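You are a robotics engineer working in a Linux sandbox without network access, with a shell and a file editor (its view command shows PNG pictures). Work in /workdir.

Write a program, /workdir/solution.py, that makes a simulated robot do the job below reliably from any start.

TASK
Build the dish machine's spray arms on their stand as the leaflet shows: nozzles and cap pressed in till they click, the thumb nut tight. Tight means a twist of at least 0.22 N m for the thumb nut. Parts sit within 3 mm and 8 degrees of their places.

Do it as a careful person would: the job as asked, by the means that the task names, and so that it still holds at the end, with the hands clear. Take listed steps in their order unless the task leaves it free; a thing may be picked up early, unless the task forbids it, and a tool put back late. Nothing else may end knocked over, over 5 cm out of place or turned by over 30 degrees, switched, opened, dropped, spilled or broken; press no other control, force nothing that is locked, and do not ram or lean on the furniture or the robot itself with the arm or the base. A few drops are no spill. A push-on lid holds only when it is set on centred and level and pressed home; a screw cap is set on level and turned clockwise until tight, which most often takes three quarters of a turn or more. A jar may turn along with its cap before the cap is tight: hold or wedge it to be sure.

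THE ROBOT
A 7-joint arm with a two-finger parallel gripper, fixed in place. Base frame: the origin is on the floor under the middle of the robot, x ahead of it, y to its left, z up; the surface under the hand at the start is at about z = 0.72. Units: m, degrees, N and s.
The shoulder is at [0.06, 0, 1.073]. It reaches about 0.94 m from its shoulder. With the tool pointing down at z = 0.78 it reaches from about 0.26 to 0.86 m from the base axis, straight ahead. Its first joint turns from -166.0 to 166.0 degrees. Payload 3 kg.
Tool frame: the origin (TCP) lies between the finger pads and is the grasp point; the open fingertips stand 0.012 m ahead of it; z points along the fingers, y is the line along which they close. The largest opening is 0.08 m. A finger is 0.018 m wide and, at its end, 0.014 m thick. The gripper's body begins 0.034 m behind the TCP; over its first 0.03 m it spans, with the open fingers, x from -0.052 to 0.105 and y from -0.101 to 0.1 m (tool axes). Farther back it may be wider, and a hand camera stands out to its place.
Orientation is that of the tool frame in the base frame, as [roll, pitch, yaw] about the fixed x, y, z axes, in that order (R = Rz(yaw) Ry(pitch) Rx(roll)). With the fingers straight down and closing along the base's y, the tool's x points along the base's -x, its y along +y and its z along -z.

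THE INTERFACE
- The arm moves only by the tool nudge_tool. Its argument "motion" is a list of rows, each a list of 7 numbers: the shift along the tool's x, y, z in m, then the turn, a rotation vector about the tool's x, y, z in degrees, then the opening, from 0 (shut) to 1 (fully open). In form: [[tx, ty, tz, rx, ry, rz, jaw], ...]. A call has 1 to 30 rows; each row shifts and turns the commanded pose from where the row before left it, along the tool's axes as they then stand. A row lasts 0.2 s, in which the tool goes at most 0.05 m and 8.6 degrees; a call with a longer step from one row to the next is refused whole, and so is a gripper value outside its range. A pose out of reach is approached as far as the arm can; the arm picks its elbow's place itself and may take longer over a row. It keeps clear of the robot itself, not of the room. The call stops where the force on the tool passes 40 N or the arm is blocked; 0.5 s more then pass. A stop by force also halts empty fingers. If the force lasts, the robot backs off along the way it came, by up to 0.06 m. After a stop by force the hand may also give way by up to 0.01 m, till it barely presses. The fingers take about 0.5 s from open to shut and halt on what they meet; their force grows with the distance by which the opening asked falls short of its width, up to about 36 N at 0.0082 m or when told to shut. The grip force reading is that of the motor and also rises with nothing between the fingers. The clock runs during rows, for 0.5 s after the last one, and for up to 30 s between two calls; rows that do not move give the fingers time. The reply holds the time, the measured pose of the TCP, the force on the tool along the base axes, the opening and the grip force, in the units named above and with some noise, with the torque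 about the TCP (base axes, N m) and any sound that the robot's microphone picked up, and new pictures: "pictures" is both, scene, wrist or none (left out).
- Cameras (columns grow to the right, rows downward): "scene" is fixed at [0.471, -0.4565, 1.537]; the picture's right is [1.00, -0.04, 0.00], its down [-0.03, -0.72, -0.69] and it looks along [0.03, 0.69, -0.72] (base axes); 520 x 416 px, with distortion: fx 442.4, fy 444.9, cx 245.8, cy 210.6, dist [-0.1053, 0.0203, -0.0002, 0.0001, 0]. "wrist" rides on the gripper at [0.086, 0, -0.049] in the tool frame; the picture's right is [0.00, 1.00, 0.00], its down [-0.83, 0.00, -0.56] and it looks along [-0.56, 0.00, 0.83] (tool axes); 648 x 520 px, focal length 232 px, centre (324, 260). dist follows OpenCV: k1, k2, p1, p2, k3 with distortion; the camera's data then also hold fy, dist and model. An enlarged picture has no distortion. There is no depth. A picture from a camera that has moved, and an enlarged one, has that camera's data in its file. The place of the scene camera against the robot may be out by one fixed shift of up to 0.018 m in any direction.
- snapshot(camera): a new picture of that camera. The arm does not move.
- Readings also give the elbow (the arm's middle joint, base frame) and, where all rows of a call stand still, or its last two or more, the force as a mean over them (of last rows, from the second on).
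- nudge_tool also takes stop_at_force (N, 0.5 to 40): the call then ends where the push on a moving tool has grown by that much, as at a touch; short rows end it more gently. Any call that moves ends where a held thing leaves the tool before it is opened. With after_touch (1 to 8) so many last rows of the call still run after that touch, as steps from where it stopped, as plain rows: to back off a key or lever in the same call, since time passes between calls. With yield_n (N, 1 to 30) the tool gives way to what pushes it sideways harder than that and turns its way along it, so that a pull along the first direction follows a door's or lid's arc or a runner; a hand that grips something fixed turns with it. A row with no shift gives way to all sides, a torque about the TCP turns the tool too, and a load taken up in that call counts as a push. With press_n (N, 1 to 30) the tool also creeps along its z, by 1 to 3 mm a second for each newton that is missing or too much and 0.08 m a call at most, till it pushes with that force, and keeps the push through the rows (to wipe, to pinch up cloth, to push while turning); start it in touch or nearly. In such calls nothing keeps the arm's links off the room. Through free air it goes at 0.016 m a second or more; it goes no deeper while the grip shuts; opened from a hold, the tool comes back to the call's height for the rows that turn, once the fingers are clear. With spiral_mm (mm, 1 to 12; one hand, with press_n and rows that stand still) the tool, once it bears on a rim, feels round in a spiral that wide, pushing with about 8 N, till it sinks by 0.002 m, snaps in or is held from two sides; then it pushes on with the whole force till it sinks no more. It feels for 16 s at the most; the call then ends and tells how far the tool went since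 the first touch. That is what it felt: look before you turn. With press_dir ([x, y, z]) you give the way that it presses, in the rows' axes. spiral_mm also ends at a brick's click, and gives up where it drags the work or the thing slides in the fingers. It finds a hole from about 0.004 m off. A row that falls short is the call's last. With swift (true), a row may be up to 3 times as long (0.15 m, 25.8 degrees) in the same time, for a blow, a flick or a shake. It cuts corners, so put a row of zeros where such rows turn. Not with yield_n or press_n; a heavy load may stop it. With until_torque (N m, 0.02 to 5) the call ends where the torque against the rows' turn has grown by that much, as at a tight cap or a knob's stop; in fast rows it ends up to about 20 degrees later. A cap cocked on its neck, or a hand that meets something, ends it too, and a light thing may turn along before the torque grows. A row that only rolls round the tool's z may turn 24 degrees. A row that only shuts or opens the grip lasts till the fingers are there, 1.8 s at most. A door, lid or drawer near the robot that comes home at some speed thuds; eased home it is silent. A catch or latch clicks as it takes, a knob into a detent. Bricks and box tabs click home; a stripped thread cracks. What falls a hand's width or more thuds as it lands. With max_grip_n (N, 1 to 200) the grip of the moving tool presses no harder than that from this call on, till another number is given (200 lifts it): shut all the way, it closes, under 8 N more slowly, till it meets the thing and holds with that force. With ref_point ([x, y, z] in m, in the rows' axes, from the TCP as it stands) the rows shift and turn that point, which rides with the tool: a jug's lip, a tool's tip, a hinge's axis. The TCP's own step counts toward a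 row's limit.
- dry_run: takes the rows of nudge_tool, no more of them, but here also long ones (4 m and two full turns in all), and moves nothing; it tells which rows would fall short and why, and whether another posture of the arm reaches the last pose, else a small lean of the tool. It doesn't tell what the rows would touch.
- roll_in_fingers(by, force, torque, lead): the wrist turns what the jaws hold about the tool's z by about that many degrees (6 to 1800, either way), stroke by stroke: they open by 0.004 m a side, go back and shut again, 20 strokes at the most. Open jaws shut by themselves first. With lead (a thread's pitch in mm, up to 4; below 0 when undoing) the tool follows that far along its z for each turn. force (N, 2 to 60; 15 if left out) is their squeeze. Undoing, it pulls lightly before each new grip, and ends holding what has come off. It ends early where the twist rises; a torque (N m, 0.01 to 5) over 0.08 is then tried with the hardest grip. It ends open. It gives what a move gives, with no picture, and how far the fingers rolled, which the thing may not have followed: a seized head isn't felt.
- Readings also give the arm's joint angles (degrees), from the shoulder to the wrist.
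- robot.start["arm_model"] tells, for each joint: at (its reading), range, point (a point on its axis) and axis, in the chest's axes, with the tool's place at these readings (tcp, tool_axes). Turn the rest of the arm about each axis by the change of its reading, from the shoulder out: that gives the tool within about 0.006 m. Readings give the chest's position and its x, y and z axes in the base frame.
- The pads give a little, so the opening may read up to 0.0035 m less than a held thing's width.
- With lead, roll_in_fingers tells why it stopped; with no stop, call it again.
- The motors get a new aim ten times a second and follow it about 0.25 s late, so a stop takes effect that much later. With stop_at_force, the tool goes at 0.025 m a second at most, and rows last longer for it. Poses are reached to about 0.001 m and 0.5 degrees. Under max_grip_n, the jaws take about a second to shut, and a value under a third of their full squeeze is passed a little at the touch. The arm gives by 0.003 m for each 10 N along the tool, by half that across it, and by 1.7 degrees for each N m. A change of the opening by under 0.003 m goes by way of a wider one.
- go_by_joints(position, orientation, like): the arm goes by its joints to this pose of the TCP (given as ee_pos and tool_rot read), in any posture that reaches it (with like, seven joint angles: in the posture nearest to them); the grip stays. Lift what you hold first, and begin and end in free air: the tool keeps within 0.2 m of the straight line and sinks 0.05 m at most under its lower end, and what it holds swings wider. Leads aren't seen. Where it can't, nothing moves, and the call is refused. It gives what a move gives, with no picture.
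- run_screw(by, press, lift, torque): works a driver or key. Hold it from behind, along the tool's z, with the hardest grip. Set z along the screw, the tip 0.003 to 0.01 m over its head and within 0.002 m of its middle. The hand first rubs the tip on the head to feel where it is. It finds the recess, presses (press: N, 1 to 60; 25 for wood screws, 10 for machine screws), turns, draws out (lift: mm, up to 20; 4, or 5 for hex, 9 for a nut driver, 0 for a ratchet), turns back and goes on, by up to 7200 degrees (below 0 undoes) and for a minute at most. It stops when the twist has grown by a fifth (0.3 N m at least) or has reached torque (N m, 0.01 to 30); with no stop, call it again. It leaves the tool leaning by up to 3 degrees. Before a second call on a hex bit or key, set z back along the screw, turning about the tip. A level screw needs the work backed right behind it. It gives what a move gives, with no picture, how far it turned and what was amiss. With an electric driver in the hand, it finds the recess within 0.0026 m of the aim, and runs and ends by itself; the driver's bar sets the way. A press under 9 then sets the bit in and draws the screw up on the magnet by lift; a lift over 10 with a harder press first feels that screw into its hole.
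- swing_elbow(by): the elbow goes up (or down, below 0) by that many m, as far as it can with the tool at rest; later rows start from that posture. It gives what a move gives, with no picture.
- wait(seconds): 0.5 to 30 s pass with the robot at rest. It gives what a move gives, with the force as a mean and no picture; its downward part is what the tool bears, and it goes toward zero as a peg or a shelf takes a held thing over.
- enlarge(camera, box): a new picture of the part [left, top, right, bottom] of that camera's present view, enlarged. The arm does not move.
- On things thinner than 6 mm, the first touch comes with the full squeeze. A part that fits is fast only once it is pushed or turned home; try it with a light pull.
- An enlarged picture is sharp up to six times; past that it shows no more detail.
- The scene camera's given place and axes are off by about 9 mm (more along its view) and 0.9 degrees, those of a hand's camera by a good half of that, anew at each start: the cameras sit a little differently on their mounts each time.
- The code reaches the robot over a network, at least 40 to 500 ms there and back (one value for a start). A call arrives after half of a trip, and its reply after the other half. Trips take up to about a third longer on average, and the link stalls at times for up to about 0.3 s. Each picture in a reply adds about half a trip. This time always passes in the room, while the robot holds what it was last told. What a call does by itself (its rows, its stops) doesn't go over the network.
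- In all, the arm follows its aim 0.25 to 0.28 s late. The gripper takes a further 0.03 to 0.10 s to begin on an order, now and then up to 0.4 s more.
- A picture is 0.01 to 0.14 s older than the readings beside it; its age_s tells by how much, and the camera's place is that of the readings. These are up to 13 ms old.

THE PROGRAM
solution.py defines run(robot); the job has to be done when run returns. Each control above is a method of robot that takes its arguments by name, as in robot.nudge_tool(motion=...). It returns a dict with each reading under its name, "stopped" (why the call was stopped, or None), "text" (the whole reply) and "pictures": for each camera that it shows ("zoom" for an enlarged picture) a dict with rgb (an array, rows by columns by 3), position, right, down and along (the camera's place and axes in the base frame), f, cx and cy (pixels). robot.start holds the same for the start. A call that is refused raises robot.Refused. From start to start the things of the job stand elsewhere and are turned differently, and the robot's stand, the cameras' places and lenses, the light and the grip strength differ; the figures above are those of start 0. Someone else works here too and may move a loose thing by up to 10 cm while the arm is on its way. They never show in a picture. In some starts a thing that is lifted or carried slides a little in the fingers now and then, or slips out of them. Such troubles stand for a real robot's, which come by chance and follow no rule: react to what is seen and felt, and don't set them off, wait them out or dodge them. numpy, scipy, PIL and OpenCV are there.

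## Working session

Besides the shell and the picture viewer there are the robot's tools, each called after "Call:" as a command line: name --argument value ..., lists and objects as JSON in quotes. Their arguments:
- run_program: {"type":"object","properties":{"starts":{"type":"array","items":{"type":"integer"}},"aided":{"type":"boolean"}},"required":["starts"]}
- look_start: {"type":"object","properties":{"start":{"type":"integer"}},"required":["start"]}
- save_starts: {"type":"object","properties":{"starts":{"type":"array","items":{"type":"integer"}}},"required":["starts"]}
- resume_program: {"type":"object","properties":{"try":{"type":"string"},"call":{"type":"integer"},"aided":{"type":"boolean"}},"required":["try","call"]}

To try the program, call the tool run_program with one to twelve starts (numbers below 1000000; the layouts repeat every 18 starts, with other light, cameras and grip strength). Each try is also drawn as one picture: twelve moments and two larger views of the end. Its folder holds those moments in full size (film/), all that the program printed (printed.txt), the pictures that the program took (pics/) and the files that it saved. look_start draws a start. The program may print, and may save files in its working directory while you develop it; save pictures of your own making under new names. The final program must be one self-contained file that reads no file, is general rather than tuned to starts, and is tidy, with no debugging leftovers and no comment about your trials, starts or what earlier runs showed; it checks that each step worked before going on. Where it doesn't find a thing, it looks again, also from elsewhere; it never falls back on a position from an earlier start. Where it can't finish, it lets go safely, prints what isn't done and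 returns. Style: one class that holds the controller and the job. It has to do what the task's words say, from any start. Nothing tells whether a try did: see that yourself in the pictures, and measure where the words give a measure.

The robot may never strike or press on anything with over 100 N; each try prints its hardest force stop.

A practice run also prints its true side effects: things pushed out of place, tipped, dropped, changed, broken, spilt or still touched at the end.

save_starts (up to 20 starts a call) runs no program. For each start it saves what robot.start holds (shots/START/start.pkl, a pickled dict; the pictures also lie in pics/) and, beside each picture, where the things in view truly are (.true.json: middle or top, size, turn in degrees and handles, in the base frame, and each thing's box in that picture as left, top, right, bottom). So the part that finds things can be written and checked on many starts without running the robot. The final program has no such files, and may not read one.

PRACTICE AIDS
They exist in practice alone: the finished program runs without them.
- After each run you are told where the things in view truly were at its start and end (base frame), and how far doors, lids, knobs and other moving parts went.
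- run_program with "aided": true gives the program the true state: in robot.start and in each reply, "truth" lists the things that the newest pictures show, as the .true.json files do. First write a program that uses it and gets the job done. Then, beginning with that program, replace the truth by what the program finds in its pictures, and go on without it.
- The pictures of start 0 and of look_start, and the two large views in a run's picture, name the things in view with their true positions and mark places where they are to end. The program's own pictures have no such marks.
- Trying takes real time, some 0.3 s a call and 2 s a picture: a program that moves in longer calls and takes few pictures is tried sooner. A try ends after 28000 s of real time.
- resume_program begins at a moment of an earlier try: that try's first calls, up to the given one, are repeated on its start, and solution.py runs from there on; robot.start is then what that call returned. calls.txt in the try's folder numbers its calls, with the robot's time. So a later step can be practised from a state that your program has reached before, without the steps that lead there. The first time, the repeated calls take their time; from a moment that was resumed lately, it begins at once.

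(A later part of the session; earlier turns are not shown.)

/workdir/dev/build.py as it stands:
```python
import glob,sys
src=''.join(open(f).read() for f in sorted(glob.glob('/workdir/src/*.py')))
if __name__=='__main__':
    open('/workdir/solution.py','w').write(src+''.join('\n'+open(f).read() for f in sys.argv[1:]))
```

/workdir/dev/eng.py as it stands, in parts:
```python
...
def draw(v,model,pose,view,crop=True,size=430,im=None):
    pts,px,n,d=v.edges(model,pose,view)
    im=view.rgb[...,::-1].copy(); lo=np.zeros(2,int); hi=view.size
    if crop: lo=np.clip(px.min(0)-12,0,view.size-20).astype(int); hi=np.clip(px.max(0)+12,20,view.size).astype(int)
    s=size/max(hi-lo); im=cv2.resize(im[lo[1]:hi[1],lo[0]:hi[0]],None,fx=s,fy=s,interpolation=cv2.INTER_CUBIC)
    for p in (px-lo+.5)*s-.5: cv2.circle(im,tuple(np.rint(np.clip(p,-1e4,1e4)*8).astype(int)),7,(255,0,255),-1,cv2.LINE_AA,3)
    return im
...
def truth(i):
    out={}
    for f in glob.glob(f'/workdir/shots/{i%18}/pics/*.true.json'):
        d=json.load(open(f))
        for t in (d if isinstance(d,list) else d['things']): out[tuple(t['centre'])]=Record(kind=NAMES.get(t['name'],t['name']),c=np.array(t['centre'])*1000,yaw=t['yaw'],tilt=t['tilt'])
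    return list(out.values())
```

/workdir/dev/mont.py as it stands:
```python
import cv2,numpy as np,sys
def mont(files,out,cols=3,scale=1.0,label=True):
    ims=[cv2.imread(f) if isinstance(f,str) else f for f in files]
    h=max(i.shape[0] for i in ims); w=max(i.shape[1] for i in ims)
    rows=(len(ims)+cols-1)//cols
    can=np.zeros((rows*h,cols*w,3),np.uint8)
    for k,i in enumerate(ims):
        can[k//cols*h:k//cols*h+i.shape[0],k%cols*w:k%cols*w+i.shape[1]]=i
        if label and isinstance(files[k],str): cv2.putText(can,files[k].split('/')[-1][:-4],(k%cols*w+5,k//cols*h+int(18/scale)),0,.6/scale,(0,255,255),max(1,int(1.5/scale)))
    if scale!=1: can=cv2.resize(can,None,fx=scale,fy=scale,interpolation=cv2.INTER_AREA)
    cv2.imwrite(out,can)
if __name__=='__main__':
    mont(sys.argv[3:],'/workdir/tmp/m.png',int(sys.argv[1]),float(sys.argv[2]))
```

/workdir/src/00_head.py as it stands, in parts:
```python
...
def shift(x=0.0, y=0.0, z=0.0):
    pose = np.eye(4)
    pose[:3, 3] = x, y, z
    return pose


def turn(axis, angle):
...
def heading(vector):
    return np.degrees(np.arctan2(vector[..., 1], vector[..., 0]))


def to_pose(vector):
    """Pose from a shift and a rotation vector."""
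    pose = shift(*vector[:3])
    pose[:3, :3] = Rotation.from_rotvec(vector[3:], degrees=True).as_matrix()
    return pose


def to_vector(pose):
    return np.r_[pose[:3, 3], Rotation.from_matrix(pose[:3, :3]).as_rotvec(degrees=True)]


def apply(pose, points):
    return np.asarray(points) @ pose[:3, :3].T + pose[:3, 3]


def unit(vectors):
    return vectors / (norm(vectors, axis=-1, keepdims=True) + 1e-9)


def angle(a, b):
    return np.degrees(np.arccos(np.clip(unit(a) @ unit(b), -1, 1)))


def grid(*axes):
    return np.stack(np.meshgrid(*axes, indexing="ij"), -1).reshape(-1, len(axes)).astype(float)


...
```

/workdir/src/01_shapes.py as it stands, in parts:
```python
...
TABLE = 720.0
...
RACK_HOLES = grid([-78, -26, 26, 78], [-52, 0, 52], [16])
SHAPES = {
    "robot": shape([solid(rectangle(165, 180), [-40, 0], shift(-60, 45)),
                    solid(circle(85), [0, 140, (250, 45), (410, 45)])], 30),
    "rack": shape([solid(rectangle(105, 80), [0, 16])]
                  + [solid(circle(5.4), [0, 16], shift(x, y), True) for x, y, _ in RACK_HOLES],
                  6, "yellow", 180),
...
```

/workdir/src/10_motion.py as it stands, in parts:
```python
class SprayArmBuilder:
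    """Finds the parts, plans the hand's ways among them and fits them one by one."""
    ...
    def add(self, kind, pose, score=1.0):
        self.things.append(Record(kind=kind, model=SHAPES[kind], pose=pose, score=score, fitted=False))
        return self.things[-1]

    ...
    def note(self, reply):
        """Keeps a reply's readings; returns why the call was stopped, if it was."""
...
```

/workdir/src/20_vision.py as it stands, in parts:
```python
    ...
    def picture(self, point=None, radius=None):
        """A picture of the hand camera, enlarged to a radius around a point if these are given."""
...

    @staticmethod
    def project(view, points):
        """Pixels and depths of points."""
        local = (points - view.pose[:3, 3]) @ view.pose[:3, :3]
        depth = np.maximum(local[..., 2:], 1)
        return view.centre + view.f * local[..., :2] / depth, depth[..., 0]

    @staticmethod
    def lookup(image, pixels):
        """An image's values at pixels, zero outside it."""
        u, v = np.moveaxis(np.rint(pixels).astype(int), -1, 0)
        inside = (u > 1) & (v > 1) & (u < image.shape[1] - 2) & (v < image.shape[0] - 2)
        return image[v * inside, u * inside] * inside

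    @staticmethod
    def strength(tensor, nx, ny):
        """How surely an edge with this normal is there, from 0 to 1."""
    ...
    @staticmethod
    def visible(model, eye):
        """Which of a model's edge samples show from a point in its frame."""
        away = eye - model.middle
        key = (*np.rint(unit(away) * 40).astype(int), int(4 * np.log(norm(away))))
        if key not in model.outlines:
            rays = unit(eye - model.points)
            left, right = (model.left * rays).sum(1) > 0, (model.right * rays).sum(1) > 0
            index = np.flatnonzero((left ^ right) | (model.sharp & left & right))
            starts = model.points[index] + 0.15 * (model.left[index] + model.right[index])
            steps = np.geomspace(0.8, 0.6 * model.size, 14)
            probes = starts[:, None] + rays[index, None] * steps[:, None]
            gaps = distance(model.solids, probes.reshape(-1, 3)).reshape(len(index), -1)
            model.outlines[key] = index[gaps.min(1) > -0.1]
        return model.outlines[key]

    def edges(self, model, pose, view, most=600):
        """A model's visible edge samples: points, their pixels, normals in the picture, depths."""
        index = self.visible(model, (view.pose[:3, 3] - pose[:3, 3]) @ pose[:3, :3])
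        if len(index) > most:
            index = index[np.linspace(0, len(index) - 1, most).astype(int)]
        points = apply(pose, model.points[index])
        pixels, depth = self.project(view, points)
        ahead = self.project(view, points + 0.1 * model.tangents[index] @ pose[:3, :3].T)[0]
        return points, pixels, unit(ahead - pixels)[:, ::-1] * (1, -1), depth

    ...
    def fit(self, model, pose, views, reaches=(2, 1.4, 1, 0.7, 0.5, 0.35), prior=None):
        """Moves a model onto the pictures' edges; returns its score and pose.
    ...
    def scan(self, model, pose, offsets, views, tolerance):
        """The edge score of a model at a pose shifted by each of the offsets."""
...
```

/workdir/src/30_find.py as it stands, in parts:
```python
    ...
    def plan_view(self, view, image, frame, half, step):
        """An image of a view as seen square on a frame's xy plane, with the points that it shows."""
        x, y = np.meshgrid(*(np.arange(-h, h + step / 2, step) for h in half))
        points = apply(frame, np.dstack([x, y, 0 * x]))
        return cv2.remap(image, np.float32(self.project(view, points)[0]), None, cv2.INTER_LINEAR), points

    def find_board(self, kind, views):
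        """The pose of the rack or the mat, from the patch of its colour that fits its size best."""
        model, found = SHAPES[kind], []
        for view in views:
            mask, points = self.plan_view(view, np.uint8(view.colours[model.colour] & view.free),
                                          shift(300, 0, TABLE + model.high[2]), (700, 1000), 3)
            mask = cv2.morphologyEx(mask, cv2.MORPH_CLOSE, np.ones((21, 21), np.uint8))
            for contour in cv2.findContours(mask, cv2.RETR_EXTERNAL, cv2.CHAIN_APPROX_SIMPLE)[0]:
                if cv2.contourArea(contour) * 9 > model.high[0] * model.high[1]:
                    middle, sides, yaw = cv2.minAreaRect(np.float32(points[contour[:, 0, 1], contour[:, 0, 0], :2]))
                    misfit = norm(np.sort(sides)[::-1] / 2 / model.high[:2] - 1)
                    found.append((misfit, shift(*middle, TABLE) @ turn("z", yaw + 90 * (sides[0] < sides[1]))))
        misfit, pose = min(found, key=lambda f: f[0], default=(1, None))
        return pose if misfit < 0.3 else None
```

View /workdir/tmp/m.png

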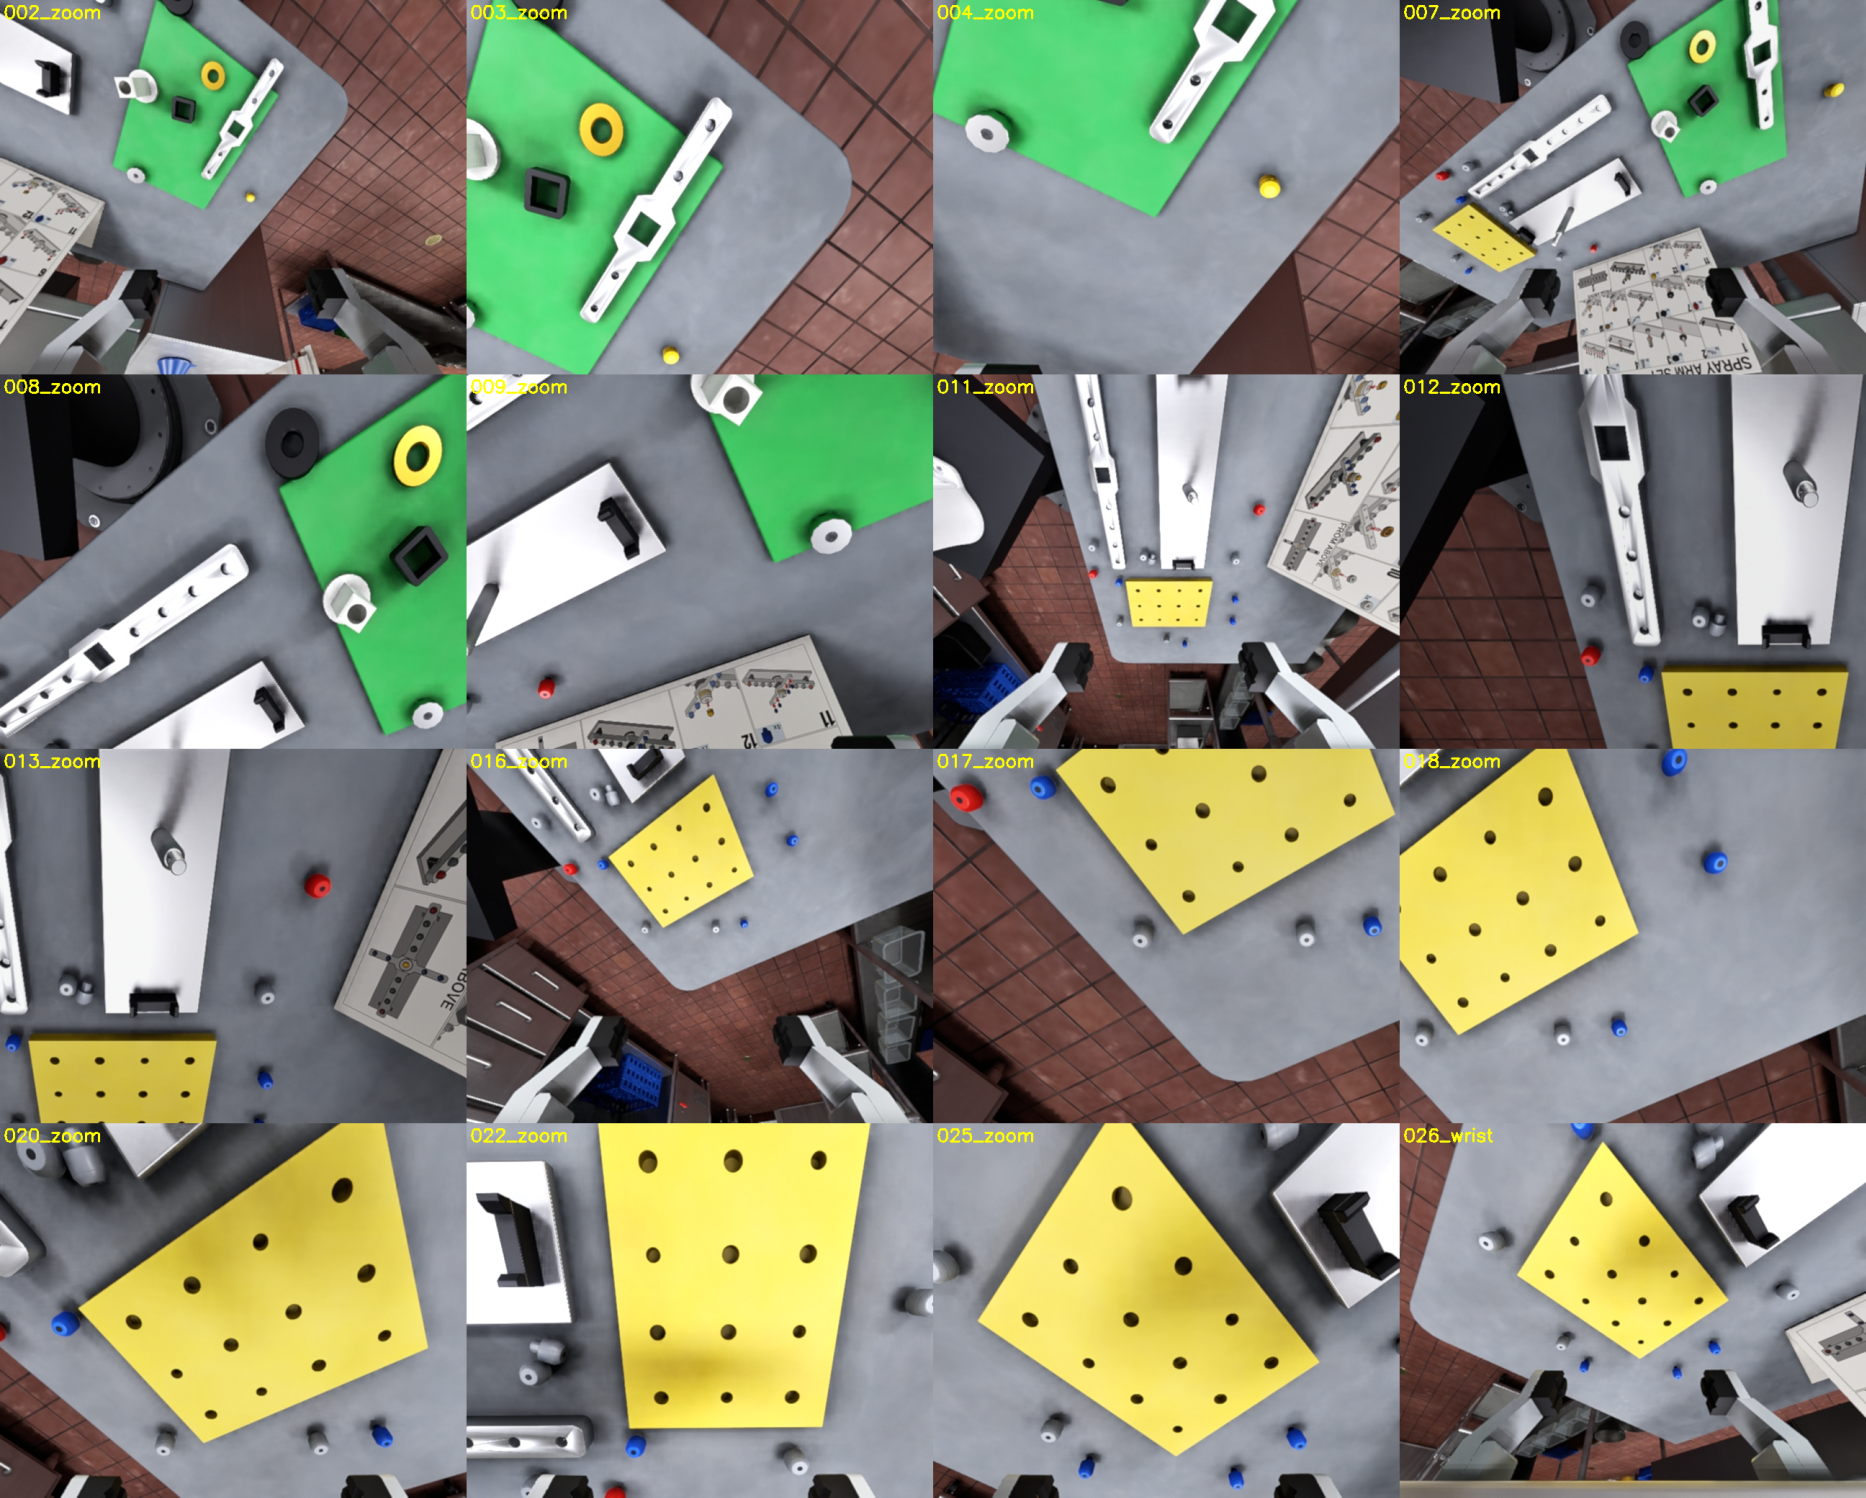

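```bash
cd /workdir && python3 - <<'EOF'
import cv2; print(cv2.__version__); cv2.createLineSegmentDetector()
p='/workdir/src/20_vision.py'; s=open(p).read()
s=s.replace('''        index = self.visible(model, (view.pose[:3, 3] - pose[:3, 3]) @ pose[:3, :3])
''','''        eye = view.pose[:3, 3] - pose[:3, 3]
        spin = heading(eye @ pose[:3, :3])
        pose = pose @ turn("z", spin - spin % model.period if model.period else spin)
        index = self.visible(model, eye @ pose[:3, :3], 40 if most > 100 else 8)
''')
s=s.replace('''def visible(model, eye):''','''def visible(model, eye, fineness):''')
s=s.replace('''key = (*np.rint(unit(away) * 40).astype(int), int(4 * np.log(norm(away))))''','''key = (*np.rint(unit(away) * fineness).astype(int), int(fineness * model.size / norm(away) / 2))''')
s=s.replace('''    @staticmethod
    def lookup(''','''    @staticmethod
    def ground(view, pixels, height):
        """The points at a height that pixels show."""
        rays = np.insert((pixels - view.centre) / view.f, 2, 1, -1) @ view.pose[:3, :3].T
        return view.pose[:3, 3] + rays * (height - view.pose[2, 3]) / np.minimum(rays[..., 2:], -0.05)

    def sharpest(self, views, point, count):
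        """The views that show a point in the finest detail."""
        scales = []
        for view in views:
            pixels, depth = self.project(view, point + grid([-10, 10], [-10, 10], [0]))
            scales.append(view.f / depth[0] * self.lookup(view.free, pixels).mean() ** 2)
        return [views[k] for k in np.argsort(scales)[::-1][:count] if scales[k] > 0.55 * max(scales)]

    @staticmethod
    def lookup(''')
s=s.replace('''        for view in views:
            points, _, normals, depth = self.edges(model, pose, view, 64)
''','''        middle = offsets.mean(0)
        pose, offsets = shift(*middle) @ pose, offsets - middle
        for view in views:
            points, _, normals, depth = self.edges(model, pose, view, 64)
''')
open(p,'w').write(s)
EOF
cat >> src/30_find.py <<'EOF'
    def find_long(self, kind, views):
        """The score and pose of a long thing, sought along the straight edges in the pictures."""
        model, leaning = SHAPES[kind], kind == "leaflet"
        bar = model.solids[0]
        length, width = bar.outline.max(0)
        ends = np.concatenate([self.ground(view, self.lines(view), TABLE + (5 if leaning else bar.z[1]))
                               for view in views])
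        spans = norm(ends[:, 1] - ends[:, 0], axis=1)
        tried, found = [], []
        for k in np.argsort(-spans):
            if not 0.4 * length < spans[k] < 2.1 * length or norm(ends[k, 0, :2]) > 1100 or any(
                    (abs(apply(back, ends[k]))[:, :2] < (1.5 * length, 3)).all() for back in tried):
                continue
            line = shift(*ends[k].mean(0)[:2], TABLE) @ turn("z", heading(ends[k, 1] - ends[k, 0]))
            if leaning and line[:2, 1] @ line[:2, 3] < 0:
                line = line @ turn("z", 180)
            tried.append(inv(line))
            play = length - spans[k] / 2 + 12
            sides = np.add.outer([-width, width], [-3, 0, 3]).ravel()
            offsets = grid(np.arange(-play, play, 3), sides, [0, 6]) @ line[:3, :3].T
            scores = self.scan(model, line, offsets, views, 2.5)
            found.append((scores.max(), shift(*offsets[scores.argmax()]) @ line))
        spreads = (8, 8, 4, 8, 8, 5) if "arm" in kind else (8, 8, 0.3, 0.1, 0.1, 5)
        fits = []
        for _, pose in sorted(found, key=lambda f: -f[0])[:5]:
            home = pose if "arm" in kind else shift(0, 0, TABLE - pose[2, 3]) @ pose
            fits.append(self.fit(model, pose, views, (5, 3, 3, 2, 1.4, 1, 0.7), (home, np.eye(3), spreads)))
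        return max(fits, key=lambda f: f[0], default=(0.0, None))

    @staticmethod
    def lines(view):
        """The end pixels of a view's straight edges."""
        if "lines" not in view.maps:
            found = cv2.createLineSegmentDetector().detect(np.ascontiguousarray(view.rgb[..., 0]))[0]
            view.maps["lines"] = np.zeros((0, 2, 2)) if found is None else found.reshape(-1, 2, 2)
        return view.maps["lines"]

    def rack_holes(self, view, rack):
        """The rack's open holes in a view: where they are on the rack, and their pixels."""
        model = SHAPES["rack"]
        offsets = grid(np.arange(-36, 37, 3), np.arange(-36, 37, 3), [0])
        turned = [rack @ turn("z", a) for a in (-6, -3, 0, 3, 6)]
        scores = np.array([self.scan(model, pose, offsets, [view], 3.5) for pose in turned])
        i, j = np.unravel_index(scores.argmax(), scores.shape)
        pose = self.fit(model, shift(*offsets[j]) @ turned[i], [view], (6, 4, 3, 2, 2, 1.4, 1))[1]
        rows = []
        for hole in RACK_HOLES:
            patch, points = self.plan_view(view, view.rgb[..., 1] * view.free, pose @ shift(*hole), (10, 10), 0.25)
            rim = norm(points - apply(pose, hole), axis=2) > 8.5
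            dark = np.clip((0.88 - patch / max(np.median(patch[rim]), 1)) / 0.2, 0, 1)
            if dark[rim].mean() < 0.01 and 55 < dark.sum() / 16 < 150:
                rows.append(np.r_[hole, self.project(view, np.tensordot(dark, points, 2) / dark.sum())[0]])
        return np.reshape(rows, (-1, 5))

    def calibrate(self, views, rack):
        """Finds how the hand camera sits on its mount from the rack's holes; tells whether it could."""
        sights = [(view, self.rack_holes(view, rack.pose)) for view in views]
        sights = [(view, holes) for view, holes in sights if len(holes) >= 6]
        if len(sights) < 4:
            return False

        def misses(x):
            pose, rows = rack.pose @ to_pose(np.r_[x[6:9], 0, 0, x[9]]), [x[:6] / 100, x[8:9]]
            for view, holes in sights:
                view.pose = view.given @ to_pose(x[:6])
                rows.append((self.project(view, apply(pose, holes[:, :3]))[0] - holes[:, 3:]).ravel())
            return np.concatenate(rows)

        best = least_squares(misses, np.zeros(10), loss="soft_l1", f_scale=0.4)
        self.debug = best.x, np.median(abs(best.fun)), [len(h) for _, h in sights]
        if np.percentile(abs(best.fun), 90) > 1.0:
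            return False
        self.camera_fix = to_pose(best.x[:6])
        rack.pose = rack.pose @ to_pose(np.r_[best.x[6:8], 0, 0, 0, best.x[9]])
        return True

EOF
cat >> dev/eng.py <<'EOF'
def calls(d):
    f=open(f'/workdir/runs/{d}/calls.pkl','rb'); out=[]
    while 1:
        try: out.append(pickle.load(f))
        except Exception: return out
def loadviews(d,fix=None):
    C=calls(d); cur=[None]
    rb=Record(start=C[0][2],snapshot=lambda **k:{'pictures':{'wrist':cur[0]}}); b=SprayArmBuilder(rb); V=[]
    if fix is not None: b.camera_fix=fix
    for i,(n,k,r) in enumerate(C[1:],1):
        if isinstance(r,str): continue
        if 'ee_pos' in r: b.note(r)
        for c,p in r['pictures'].items():
            if k.get('camera')=='wrist': cur[0]=p; V.append(b.picture()); V[-1].call=i; V[-1].tool=b.tool; V[-1].truth=r.get('truth'); V[-1].width=b.width
    return b,V,C
EOF
cat > dev/t4.py <<'EOF'
exec(open('/workdir/dev/eng.py').read())
ims=[]
for d in sys.argv[1:]:
    i=int(d.split('start')[1]); b,V,C=loadviews(d); s=C[0][2]; S=[b.view(s['pictures']['scene'],False),b.lens]; W=V[0:12:3]
    rack=b.add('rack',b.find_board('rack',W)); t=time.time(); sc,L=b.find_long('leaflet',W); print(d,'leaflet',round(sc,2),to_vector(L),round(time.time()-t,1))
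    t=time.time(); print(b.calibrate(V[6:15],rack),*b.debug,round(time.time()-t,1))
    for v in V: v.pose=v.given@b.camera_fix
    for k in ('leaflet','stand','wash arm','rinse arm'):
        t=time.time(); sc,P=b.find_long(k,W); t=time.time()-t; sc2,P2=b.fit(SHAPES[k],P,V)
        print('   ',k,round(sc,2),round(sc2,2),to_vector(P2),[(apply(P,SHAPES[k].middle)-x.c,apply(P2,SHAPES[k].middle)-x.c,x.tilt) for x in truth(i) if x.kind==k],round(angle(P2[:3,2],np.array([0,0,1.]))),round(t,1))
        if k=='leaflet': ims.append(draw(b,SHAPES[k],P,S[0],False,520))
mont(ims,'/workdir/tmp/m.png',3)
EOF
python3 dev/t4.py $(cd runs; ls -d 013*)
```

```text
4.12.0
013_start0 leaflet 0.55 [614.94 482.16 720.02  -0.01  -0.   -40.28] 2.2
True [-1.07 -2.26 -9.42 -0.65  0.12  0.34  0.94  0.09 -0.03  0.07] 0.1277203188067233 [12, 12, 7, 12, 9, 10, 12, 12, 11] 0.7
    leaflet 0.83 0.8 [620.53 486.26 718.7    0.3   -0.42 -40.44] [] 1 1.1
    stand 0.56 0.5 [469.75 338.83 718.29  -0.3   -0.01 -45.19] [(array([-1.85, -0.32,  1.99]), array([-1.13,  0.16,  0.79]), 0)] 0 2.8
    wash arm 0.67 0.66 [357.01 216.68 719.49   0.7    1.55 134.96] [(array([-0.88, -0.29, -1.18]), array([-0.82, -0.16, -0.51]), 0)] 1 2.2
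    rinse arm 0.59 0.57 [145.02 730.32 724.96  -3.83   2.35 178.43] [(array([-1.85, -3.07,  3.04]), array([-1.32, -0.47, -0.05]), 3)] 3 2.2
013_start12 leaflet 0.55 [ 672.55 -189.99  720.06   -0.02   -0.03  -87.68] 2.1
True [-1.73 -0.02 12.08  0.14 -0.41 -0.23  5.01  3.77  0.29 -0.02] 0.0992874658418259 [12, 11, 7, 12, 8, 8, 12, 12, 11] 0.8
    leaflet 0.84 0.87 [ 663.68 -182.11  721.05    0.11    0.05  -87.27] [] 0 1.1
    stand 0.56 0.55 [ 496.2  -171.42  720.6    -0.02    0.02   88.46] [(array([0.05, 0.79, 2.48]), array([0.2 , 0.61, 3.1 ]), 0)] 0 1.3
    wash arm 0.76 0.76 [ 313.95 -146.7   720.03   -0.06    0.01   90.63] [(array([-0.36,  0.28, -0.76]), array([-0.06,  0.31,  0.03]), 0)] 0 1.1
    rinse arm 0.74 0.7 [428.58 335.57 723.58  -1.66   7.89 160.36] [(array([-0.42, -0.32, -0.17]), array([ 0.55,  0.36, -1.46]), 5)] 6 1.1
013_start14 leaflet 0.61 [593.3  680.89 720.02   0.02   0.03 -43.03] 1.0
True [-0.06 -1.81  8.9  -0.33 -0.1   0.39  3.05 -5.25 -0.    0.01] 0.1992566332081651 [12, 11, 12, 8, 11, 11, 11] 0.5
    leaflet 0.83 0.82 [592.22 677.16 720.2    0.23  -0.01 -43.82] [] 0 0.5
    stand 0.55 0.54 [514.29 427.69 717.52  -0.21   1.3  132.23] [(array([-1.03, -0.95,  2.21]), array([-0.4 ,  0.88,  0.01]), 0)] 1 1.2
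    wash arm 0.72 0.73 [390.96 320.32 721.3   -3.74   1.75 -48.6 ] [(array([-1.33, -1.34,  2.2 ]), array([-1.51, -1.23,  1.27]), 0)] 4 0.6
    rinse arm 0.64 0.64 [169.95 750.6  724.55  -4.51  -3.45  21.41] [(array([-0.27, -0.5 , -1.12]), array([-0.64,  0.12, -1.49]), 6)] 6 0.6
013_start15 leaflet 0.6 [ 834.21    1.13  720.01    0.01    0.01 -134.67] 1.6
True [-0.01 -0.88  0.9   0.32 -0.17  0.3   2.9   1.36 -0.2  -0.06] 0.14822216275263145 [12, 8, 8, 12, 8, 11, 12, 12, 12] 0.5
    leaflet 0.81 0.79 [485.   526.32 717.57   0.9   -0.74 -48.42] [] 1 0.9
    stand 0.52 0.48 [361.69 346.88 718.88   0.55   0.85 135.5 ] [(array([-1.43, -1.14,  2.22]), array([-0.54, -0.59,  1.38]), 0)] 1 1.4
    wash arm 0.57 0.54 [244.9  258.41 718.62   2.48   5.87 134.86] [(array([-0.63, -1.37, -2.04]), array([-0.48, -0.98, -1.42]), 0)] 5 1.2
    rinse arm 0.69 0.69 [ -8.69 604.19 727.04   4.17   1.65  40.8 ] [(array([ 0.31, -2.16,  0.5 ]), array([-0.28, -1.27, -0.98]), 0)] 4 1.2
013_start6 leaflet 0.63 [ 497.26 -516.78  720.      0.04    0.03 -133.06] 1.4
True [ 2.98 -0.65 -7.66 -0.35  0.03 -0.68 -1.29 -2.13 -0.23  0.09] 0.15351586074064016 [11, 9, 11, 9, 6, 11, 10, 11] 0.5
    leaflet 0.81 0.83 [ 505.2  -517.27  719.46    0.37   -0.6  -133.07] [] 1 0.7
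    stand 0.53 0.51 [ 397.52 -284.29  719.26    0.48    0.32   57.85] [(array([-0.32,  0.2 ,  2.43]), array([0.1 , 0.4 , 1.76]), 0)] 1 1.0
    wash arm 0.76 0.7 [ 281.75 -216.31  719.03    0.74    0.7    44.56] [(array([-0.54,  0.38,  0.65]), array([-0.09,  0.62, -0.97]), 0)] 1 1.5
    rinse arm 0.68 0.67 [ 758.56 -179.75  723.38   -6.03   12.93 -130.4 ] [(array([ 1.02, -0.08, -1.99]), array([ 1.76,  0.23, -1.77]), 12)] 11 1.5
013_start9 leaflet 0.6 [530.21 462.3  719.95  -0.02  -0.02 -44.92] 1.9
True [-0.94 -0.22 -4.67 -0.39 -1.02  0.5  -3.94  1.04  0.09 -0.01] 0.0919425580538018 [12, 11, 10, 12, 7, 8, 10, 12, 11] 0.7
    leaflet 0.76 0.78 [534.67 451.6  721.3    0.27  -0.06 -45.31] [] 0 1.0
    stand 0.59 0.54 [408.05 274.33 719.75   0.47   0.55 130.34] [(array([0.15, 0.4 , 2.4 ]), array([0.66, 0.62, 2.25]), 0)] 1 1.4
    wash arm 0.67 0.69 [295.66 169.51 720.14   0.24   0.29 137.5 ] [(array([ 0.38,  0.58, -0.18]), array([0.71, 0.54, 0.14]), 0)] 0 1.4
    rinse arm 0.78 0.78 [ 79.8  658.23 723.48  -5.57  -2.15  79.55] [(array([ 0.75, -0.18,  1.23]), array([ 1.13,  0.6 , -0.56]), 4)] 6 1.6
```

```bash
cd /workdir && cat > dev/t5.py <<'EOF'
exec(open('/workdir/dev/eng.py').read())
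for d in sys.argv[1:]:
    b,V,C=loadviews(d); R=b.find_board('rack',V[0:12:3])
    S=[(v,b.rack_holes(v,R)) for v in V[6:]]; S=[s for s in S if len(s[1])>=6]
    def mis(x,m,per=False):
        x=x*m; pose,rows=R@to_pose(np.r_[x[6:9],0,0,x[9]]),[]
        for v,h in S:
            v.pose=v.given@to_pose(x[:6]); p=b.project(v,apply(pose,h[:,:3]*[1+x[14]/100,1+x[14]/100,1]))[0]-v.centre
            rows.append(v.centre+p*(1+x[12]/100+x[13]/100*((p/v.f)**2).sum(1)[:,None])+x[10:12]-h[:,3:])
        return rows if per else np.r_[np.concatenate(rows).ravel(),x*1e-3]
    print(d)
    for m in ([1]*10+[0]*5,[1]*12+[0]*3,[1]*15):
        s=least_squares(mis,np.zeros(15),args=(np.array(m),)); print('  ',s.x,s.fun.std().round(3))
        if sum(m)==12: print('      ',np.array([r.mean(0) for r in mis(s.x,m,True)]).T.ravel())
    print('     ',np.array([to_vector(inv(V[k].given)@V[k+1].given) for k in (9,14)]).ravel())
EOF
python3 dev/t5.py $(cd runs; ls -d 013*)
```

```text
013_start0
   [-1.05 -2.26 -9.31 -0.65  0.12  0.34  0.92  0.06 -0.13  0.07  0.    0.    0.    0.    0.  ] 0.18
   [-1.18 -2.5  -9.17 -0.6   0.09  0.35  0.95  0.08 -0.13  0.07 -0.45 -0.62  0.    0.    0.  ] 0.117
       [-0.    0.08 -0.02 -0.04 -0.02 -0.06 -0.17  0.16  0.02  0.03  0.04  0.14  0.13 -0.11 -0.13 -0.16  0.   -0.01  0.1   0.01]
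   [-1.15 -2.58 -8.87 -0.6   0.09  0.35  0.97  0.09 -0.41  0.07 -0.43 -0.57 -0.12 -0.    0.13] 0.088
      [ 0.01 -0.13 -0.21 -0.01  0.02 -0.01 -0.    0.06 -0.08 -0.01 -0.01  0.02]
013_start12
   [-1.69  0.06 11.96  0.14 -0.42 -0.24  5.04  3.8   0.43 -0.02  0.    0.    0.    0.    0.  ] 0.158
   [-1.82 -0.04 11.96  0.17 -0.47 -0.23  5.05  3.78  0.54 -0.03 -0.52 -0.5   0.    0.    0.  ] 0.093
       [ 0.04  0.01 -0.02 -0.08  0.06 -0.   -0.07  0.06 -0.04  0.06  0.05  0.05  0.05 -0.03 -0.09 -0.02 -0.01 -0.    0.02 -0.04]
   [-1.81 -0.09 12.17  0.17 -0.47 -0.23  5.04  3.77  0.48 -0.03 -0.53 -0.48 -0.07 -0.05  0.02] 0.088
      [ 0.2  -0.22 -0.39 -0.05  0.01  0.01 -0.   -0.06  0.08 -0.   -0.01  0.02]
013_start14
   [ -0.02  -9.54  20.41  -0.33  -0.12   0.4    3.05  -5.34 -13.87  -0.     0.     0.     0.     0.     0.  ] 0.259
   [ -0.08 -12.    23.97  -0.25  -0.17   0.39   3.06  -5.33 -17.99  -0.    -0.44  -0.68   0.     0.     0.  ] 0.221
       [-0.22 -0.25  0.2   0.51 -0.15 -0.2   0.17  0.08  0.14  0.17 -0.07 -0.13  0.27 -0.13 -0.14 -0.14]
   [ -0.5   25.28 -31.68  -0.42  -0.01   0.42   3.14  -5.03  49.25   0.04  -0.35  -0.62  -0.35  -0.35   0.45] 0.107
      [ 0.17 -0.12 -0.08 -0.04  0.03 -0.08  0.09 -0.1   0.05  0.   -0.01  0.04]
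013_start15
   [-0.02 -0.94  1.15  0.33 -0.17  0.32  2.89  1.31 -0.46 -0.07  0.    0.    0.    0.    0.  ] 0.236
   [-0.21 -1.12  1.16  0.37 -0.23  0.32  2.91  1.36 -0.35 -0.08 -0.75 -0.64  0.    0.    0.  ] 0.158
       [-0.12  0.15  0.05  0.19 -0.04 -0.14 -0.21  0.15  0.1  -0.09  0.02  0.17  0.18 -0.06  0.1  -0.38  0.04  0.    0.03  0.01]
   [-0.22 -1.36  2.    0.36 -0.21  0.33  2.99  1.34 -0.76 -0.08 -0.71 -0.59 -0.23 -0.15  0.08] 0.13
      [-0.41 -0.4  -0.15 -0.04  0.06 -0.03  0.1   0.    0.   -0.02 -0.03  0.05]
013_start6
   [ 3.07 -0.83 -7.2  -0.34  0.02 -0.68 -1.35 -2.09 -0.75  0.08  0.    0.    0.    0.    0.  ] 0.2
   [ 2.94 -0.99 -7.19 -0.29 -0.05 -0.65 -1.35 -2.11 -0.61  0.04 -0.59 -0.65  0.    0.    0.  ] 0.131
       [-0.03 -0.04 -0.03 -0.09  0.25 -0.19  0.14  0.01  0.09 -0.06  0.08  0.06  0.07 -0.22 -0.11 -0.    0.13 -0.02]
   [ 2.91 -1.04 -7.19 -0.3  -0.04 -0.65 -1.38 -2.13 -0.76  0.05 -0.61 -0.64 -0.04  0.09  0.07] 0.126
      [ 0.02 -0.41 -0.04 -0.06  0.07 -0.11  0.07  0.11 -0.04  0.   -0.02  0.04]
013_start9
   [-0.94 -0.14 -4.76 -0.39 -1.02  0.5  -3.98  1.03  0.21 -0.01  0.    0.    0.    0.    0.  ] 0.173
   [-1.09 -0.34 -4.66 -0.35 -1.07  0.51 -3.95  1.04  0.23 -0.03 -0.62 -0.59  0.    0.    0.  ] 0.083
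       [-0.01  0.05 -0.05  0.11 -0.   -0.12  0.04 -0.01  0.05 -0.1  -0.06 -0.01  0.06  0.03 -0.1  -0.    0.04 -0.01 -0.01  0.03]
   [-1.09 -0.3  -4.77 -0.34 -1.07  0.51 -3.95  1.06  0.21 -0.03 -0.62 -0.58 -0.01  0.11  0.03] 0.079
      [ 0.14 -0.58 -0.64 -0.03  0.01 -0.01  0.12 -0.06 -0.04 -0.01 -0.02  0.02]
```

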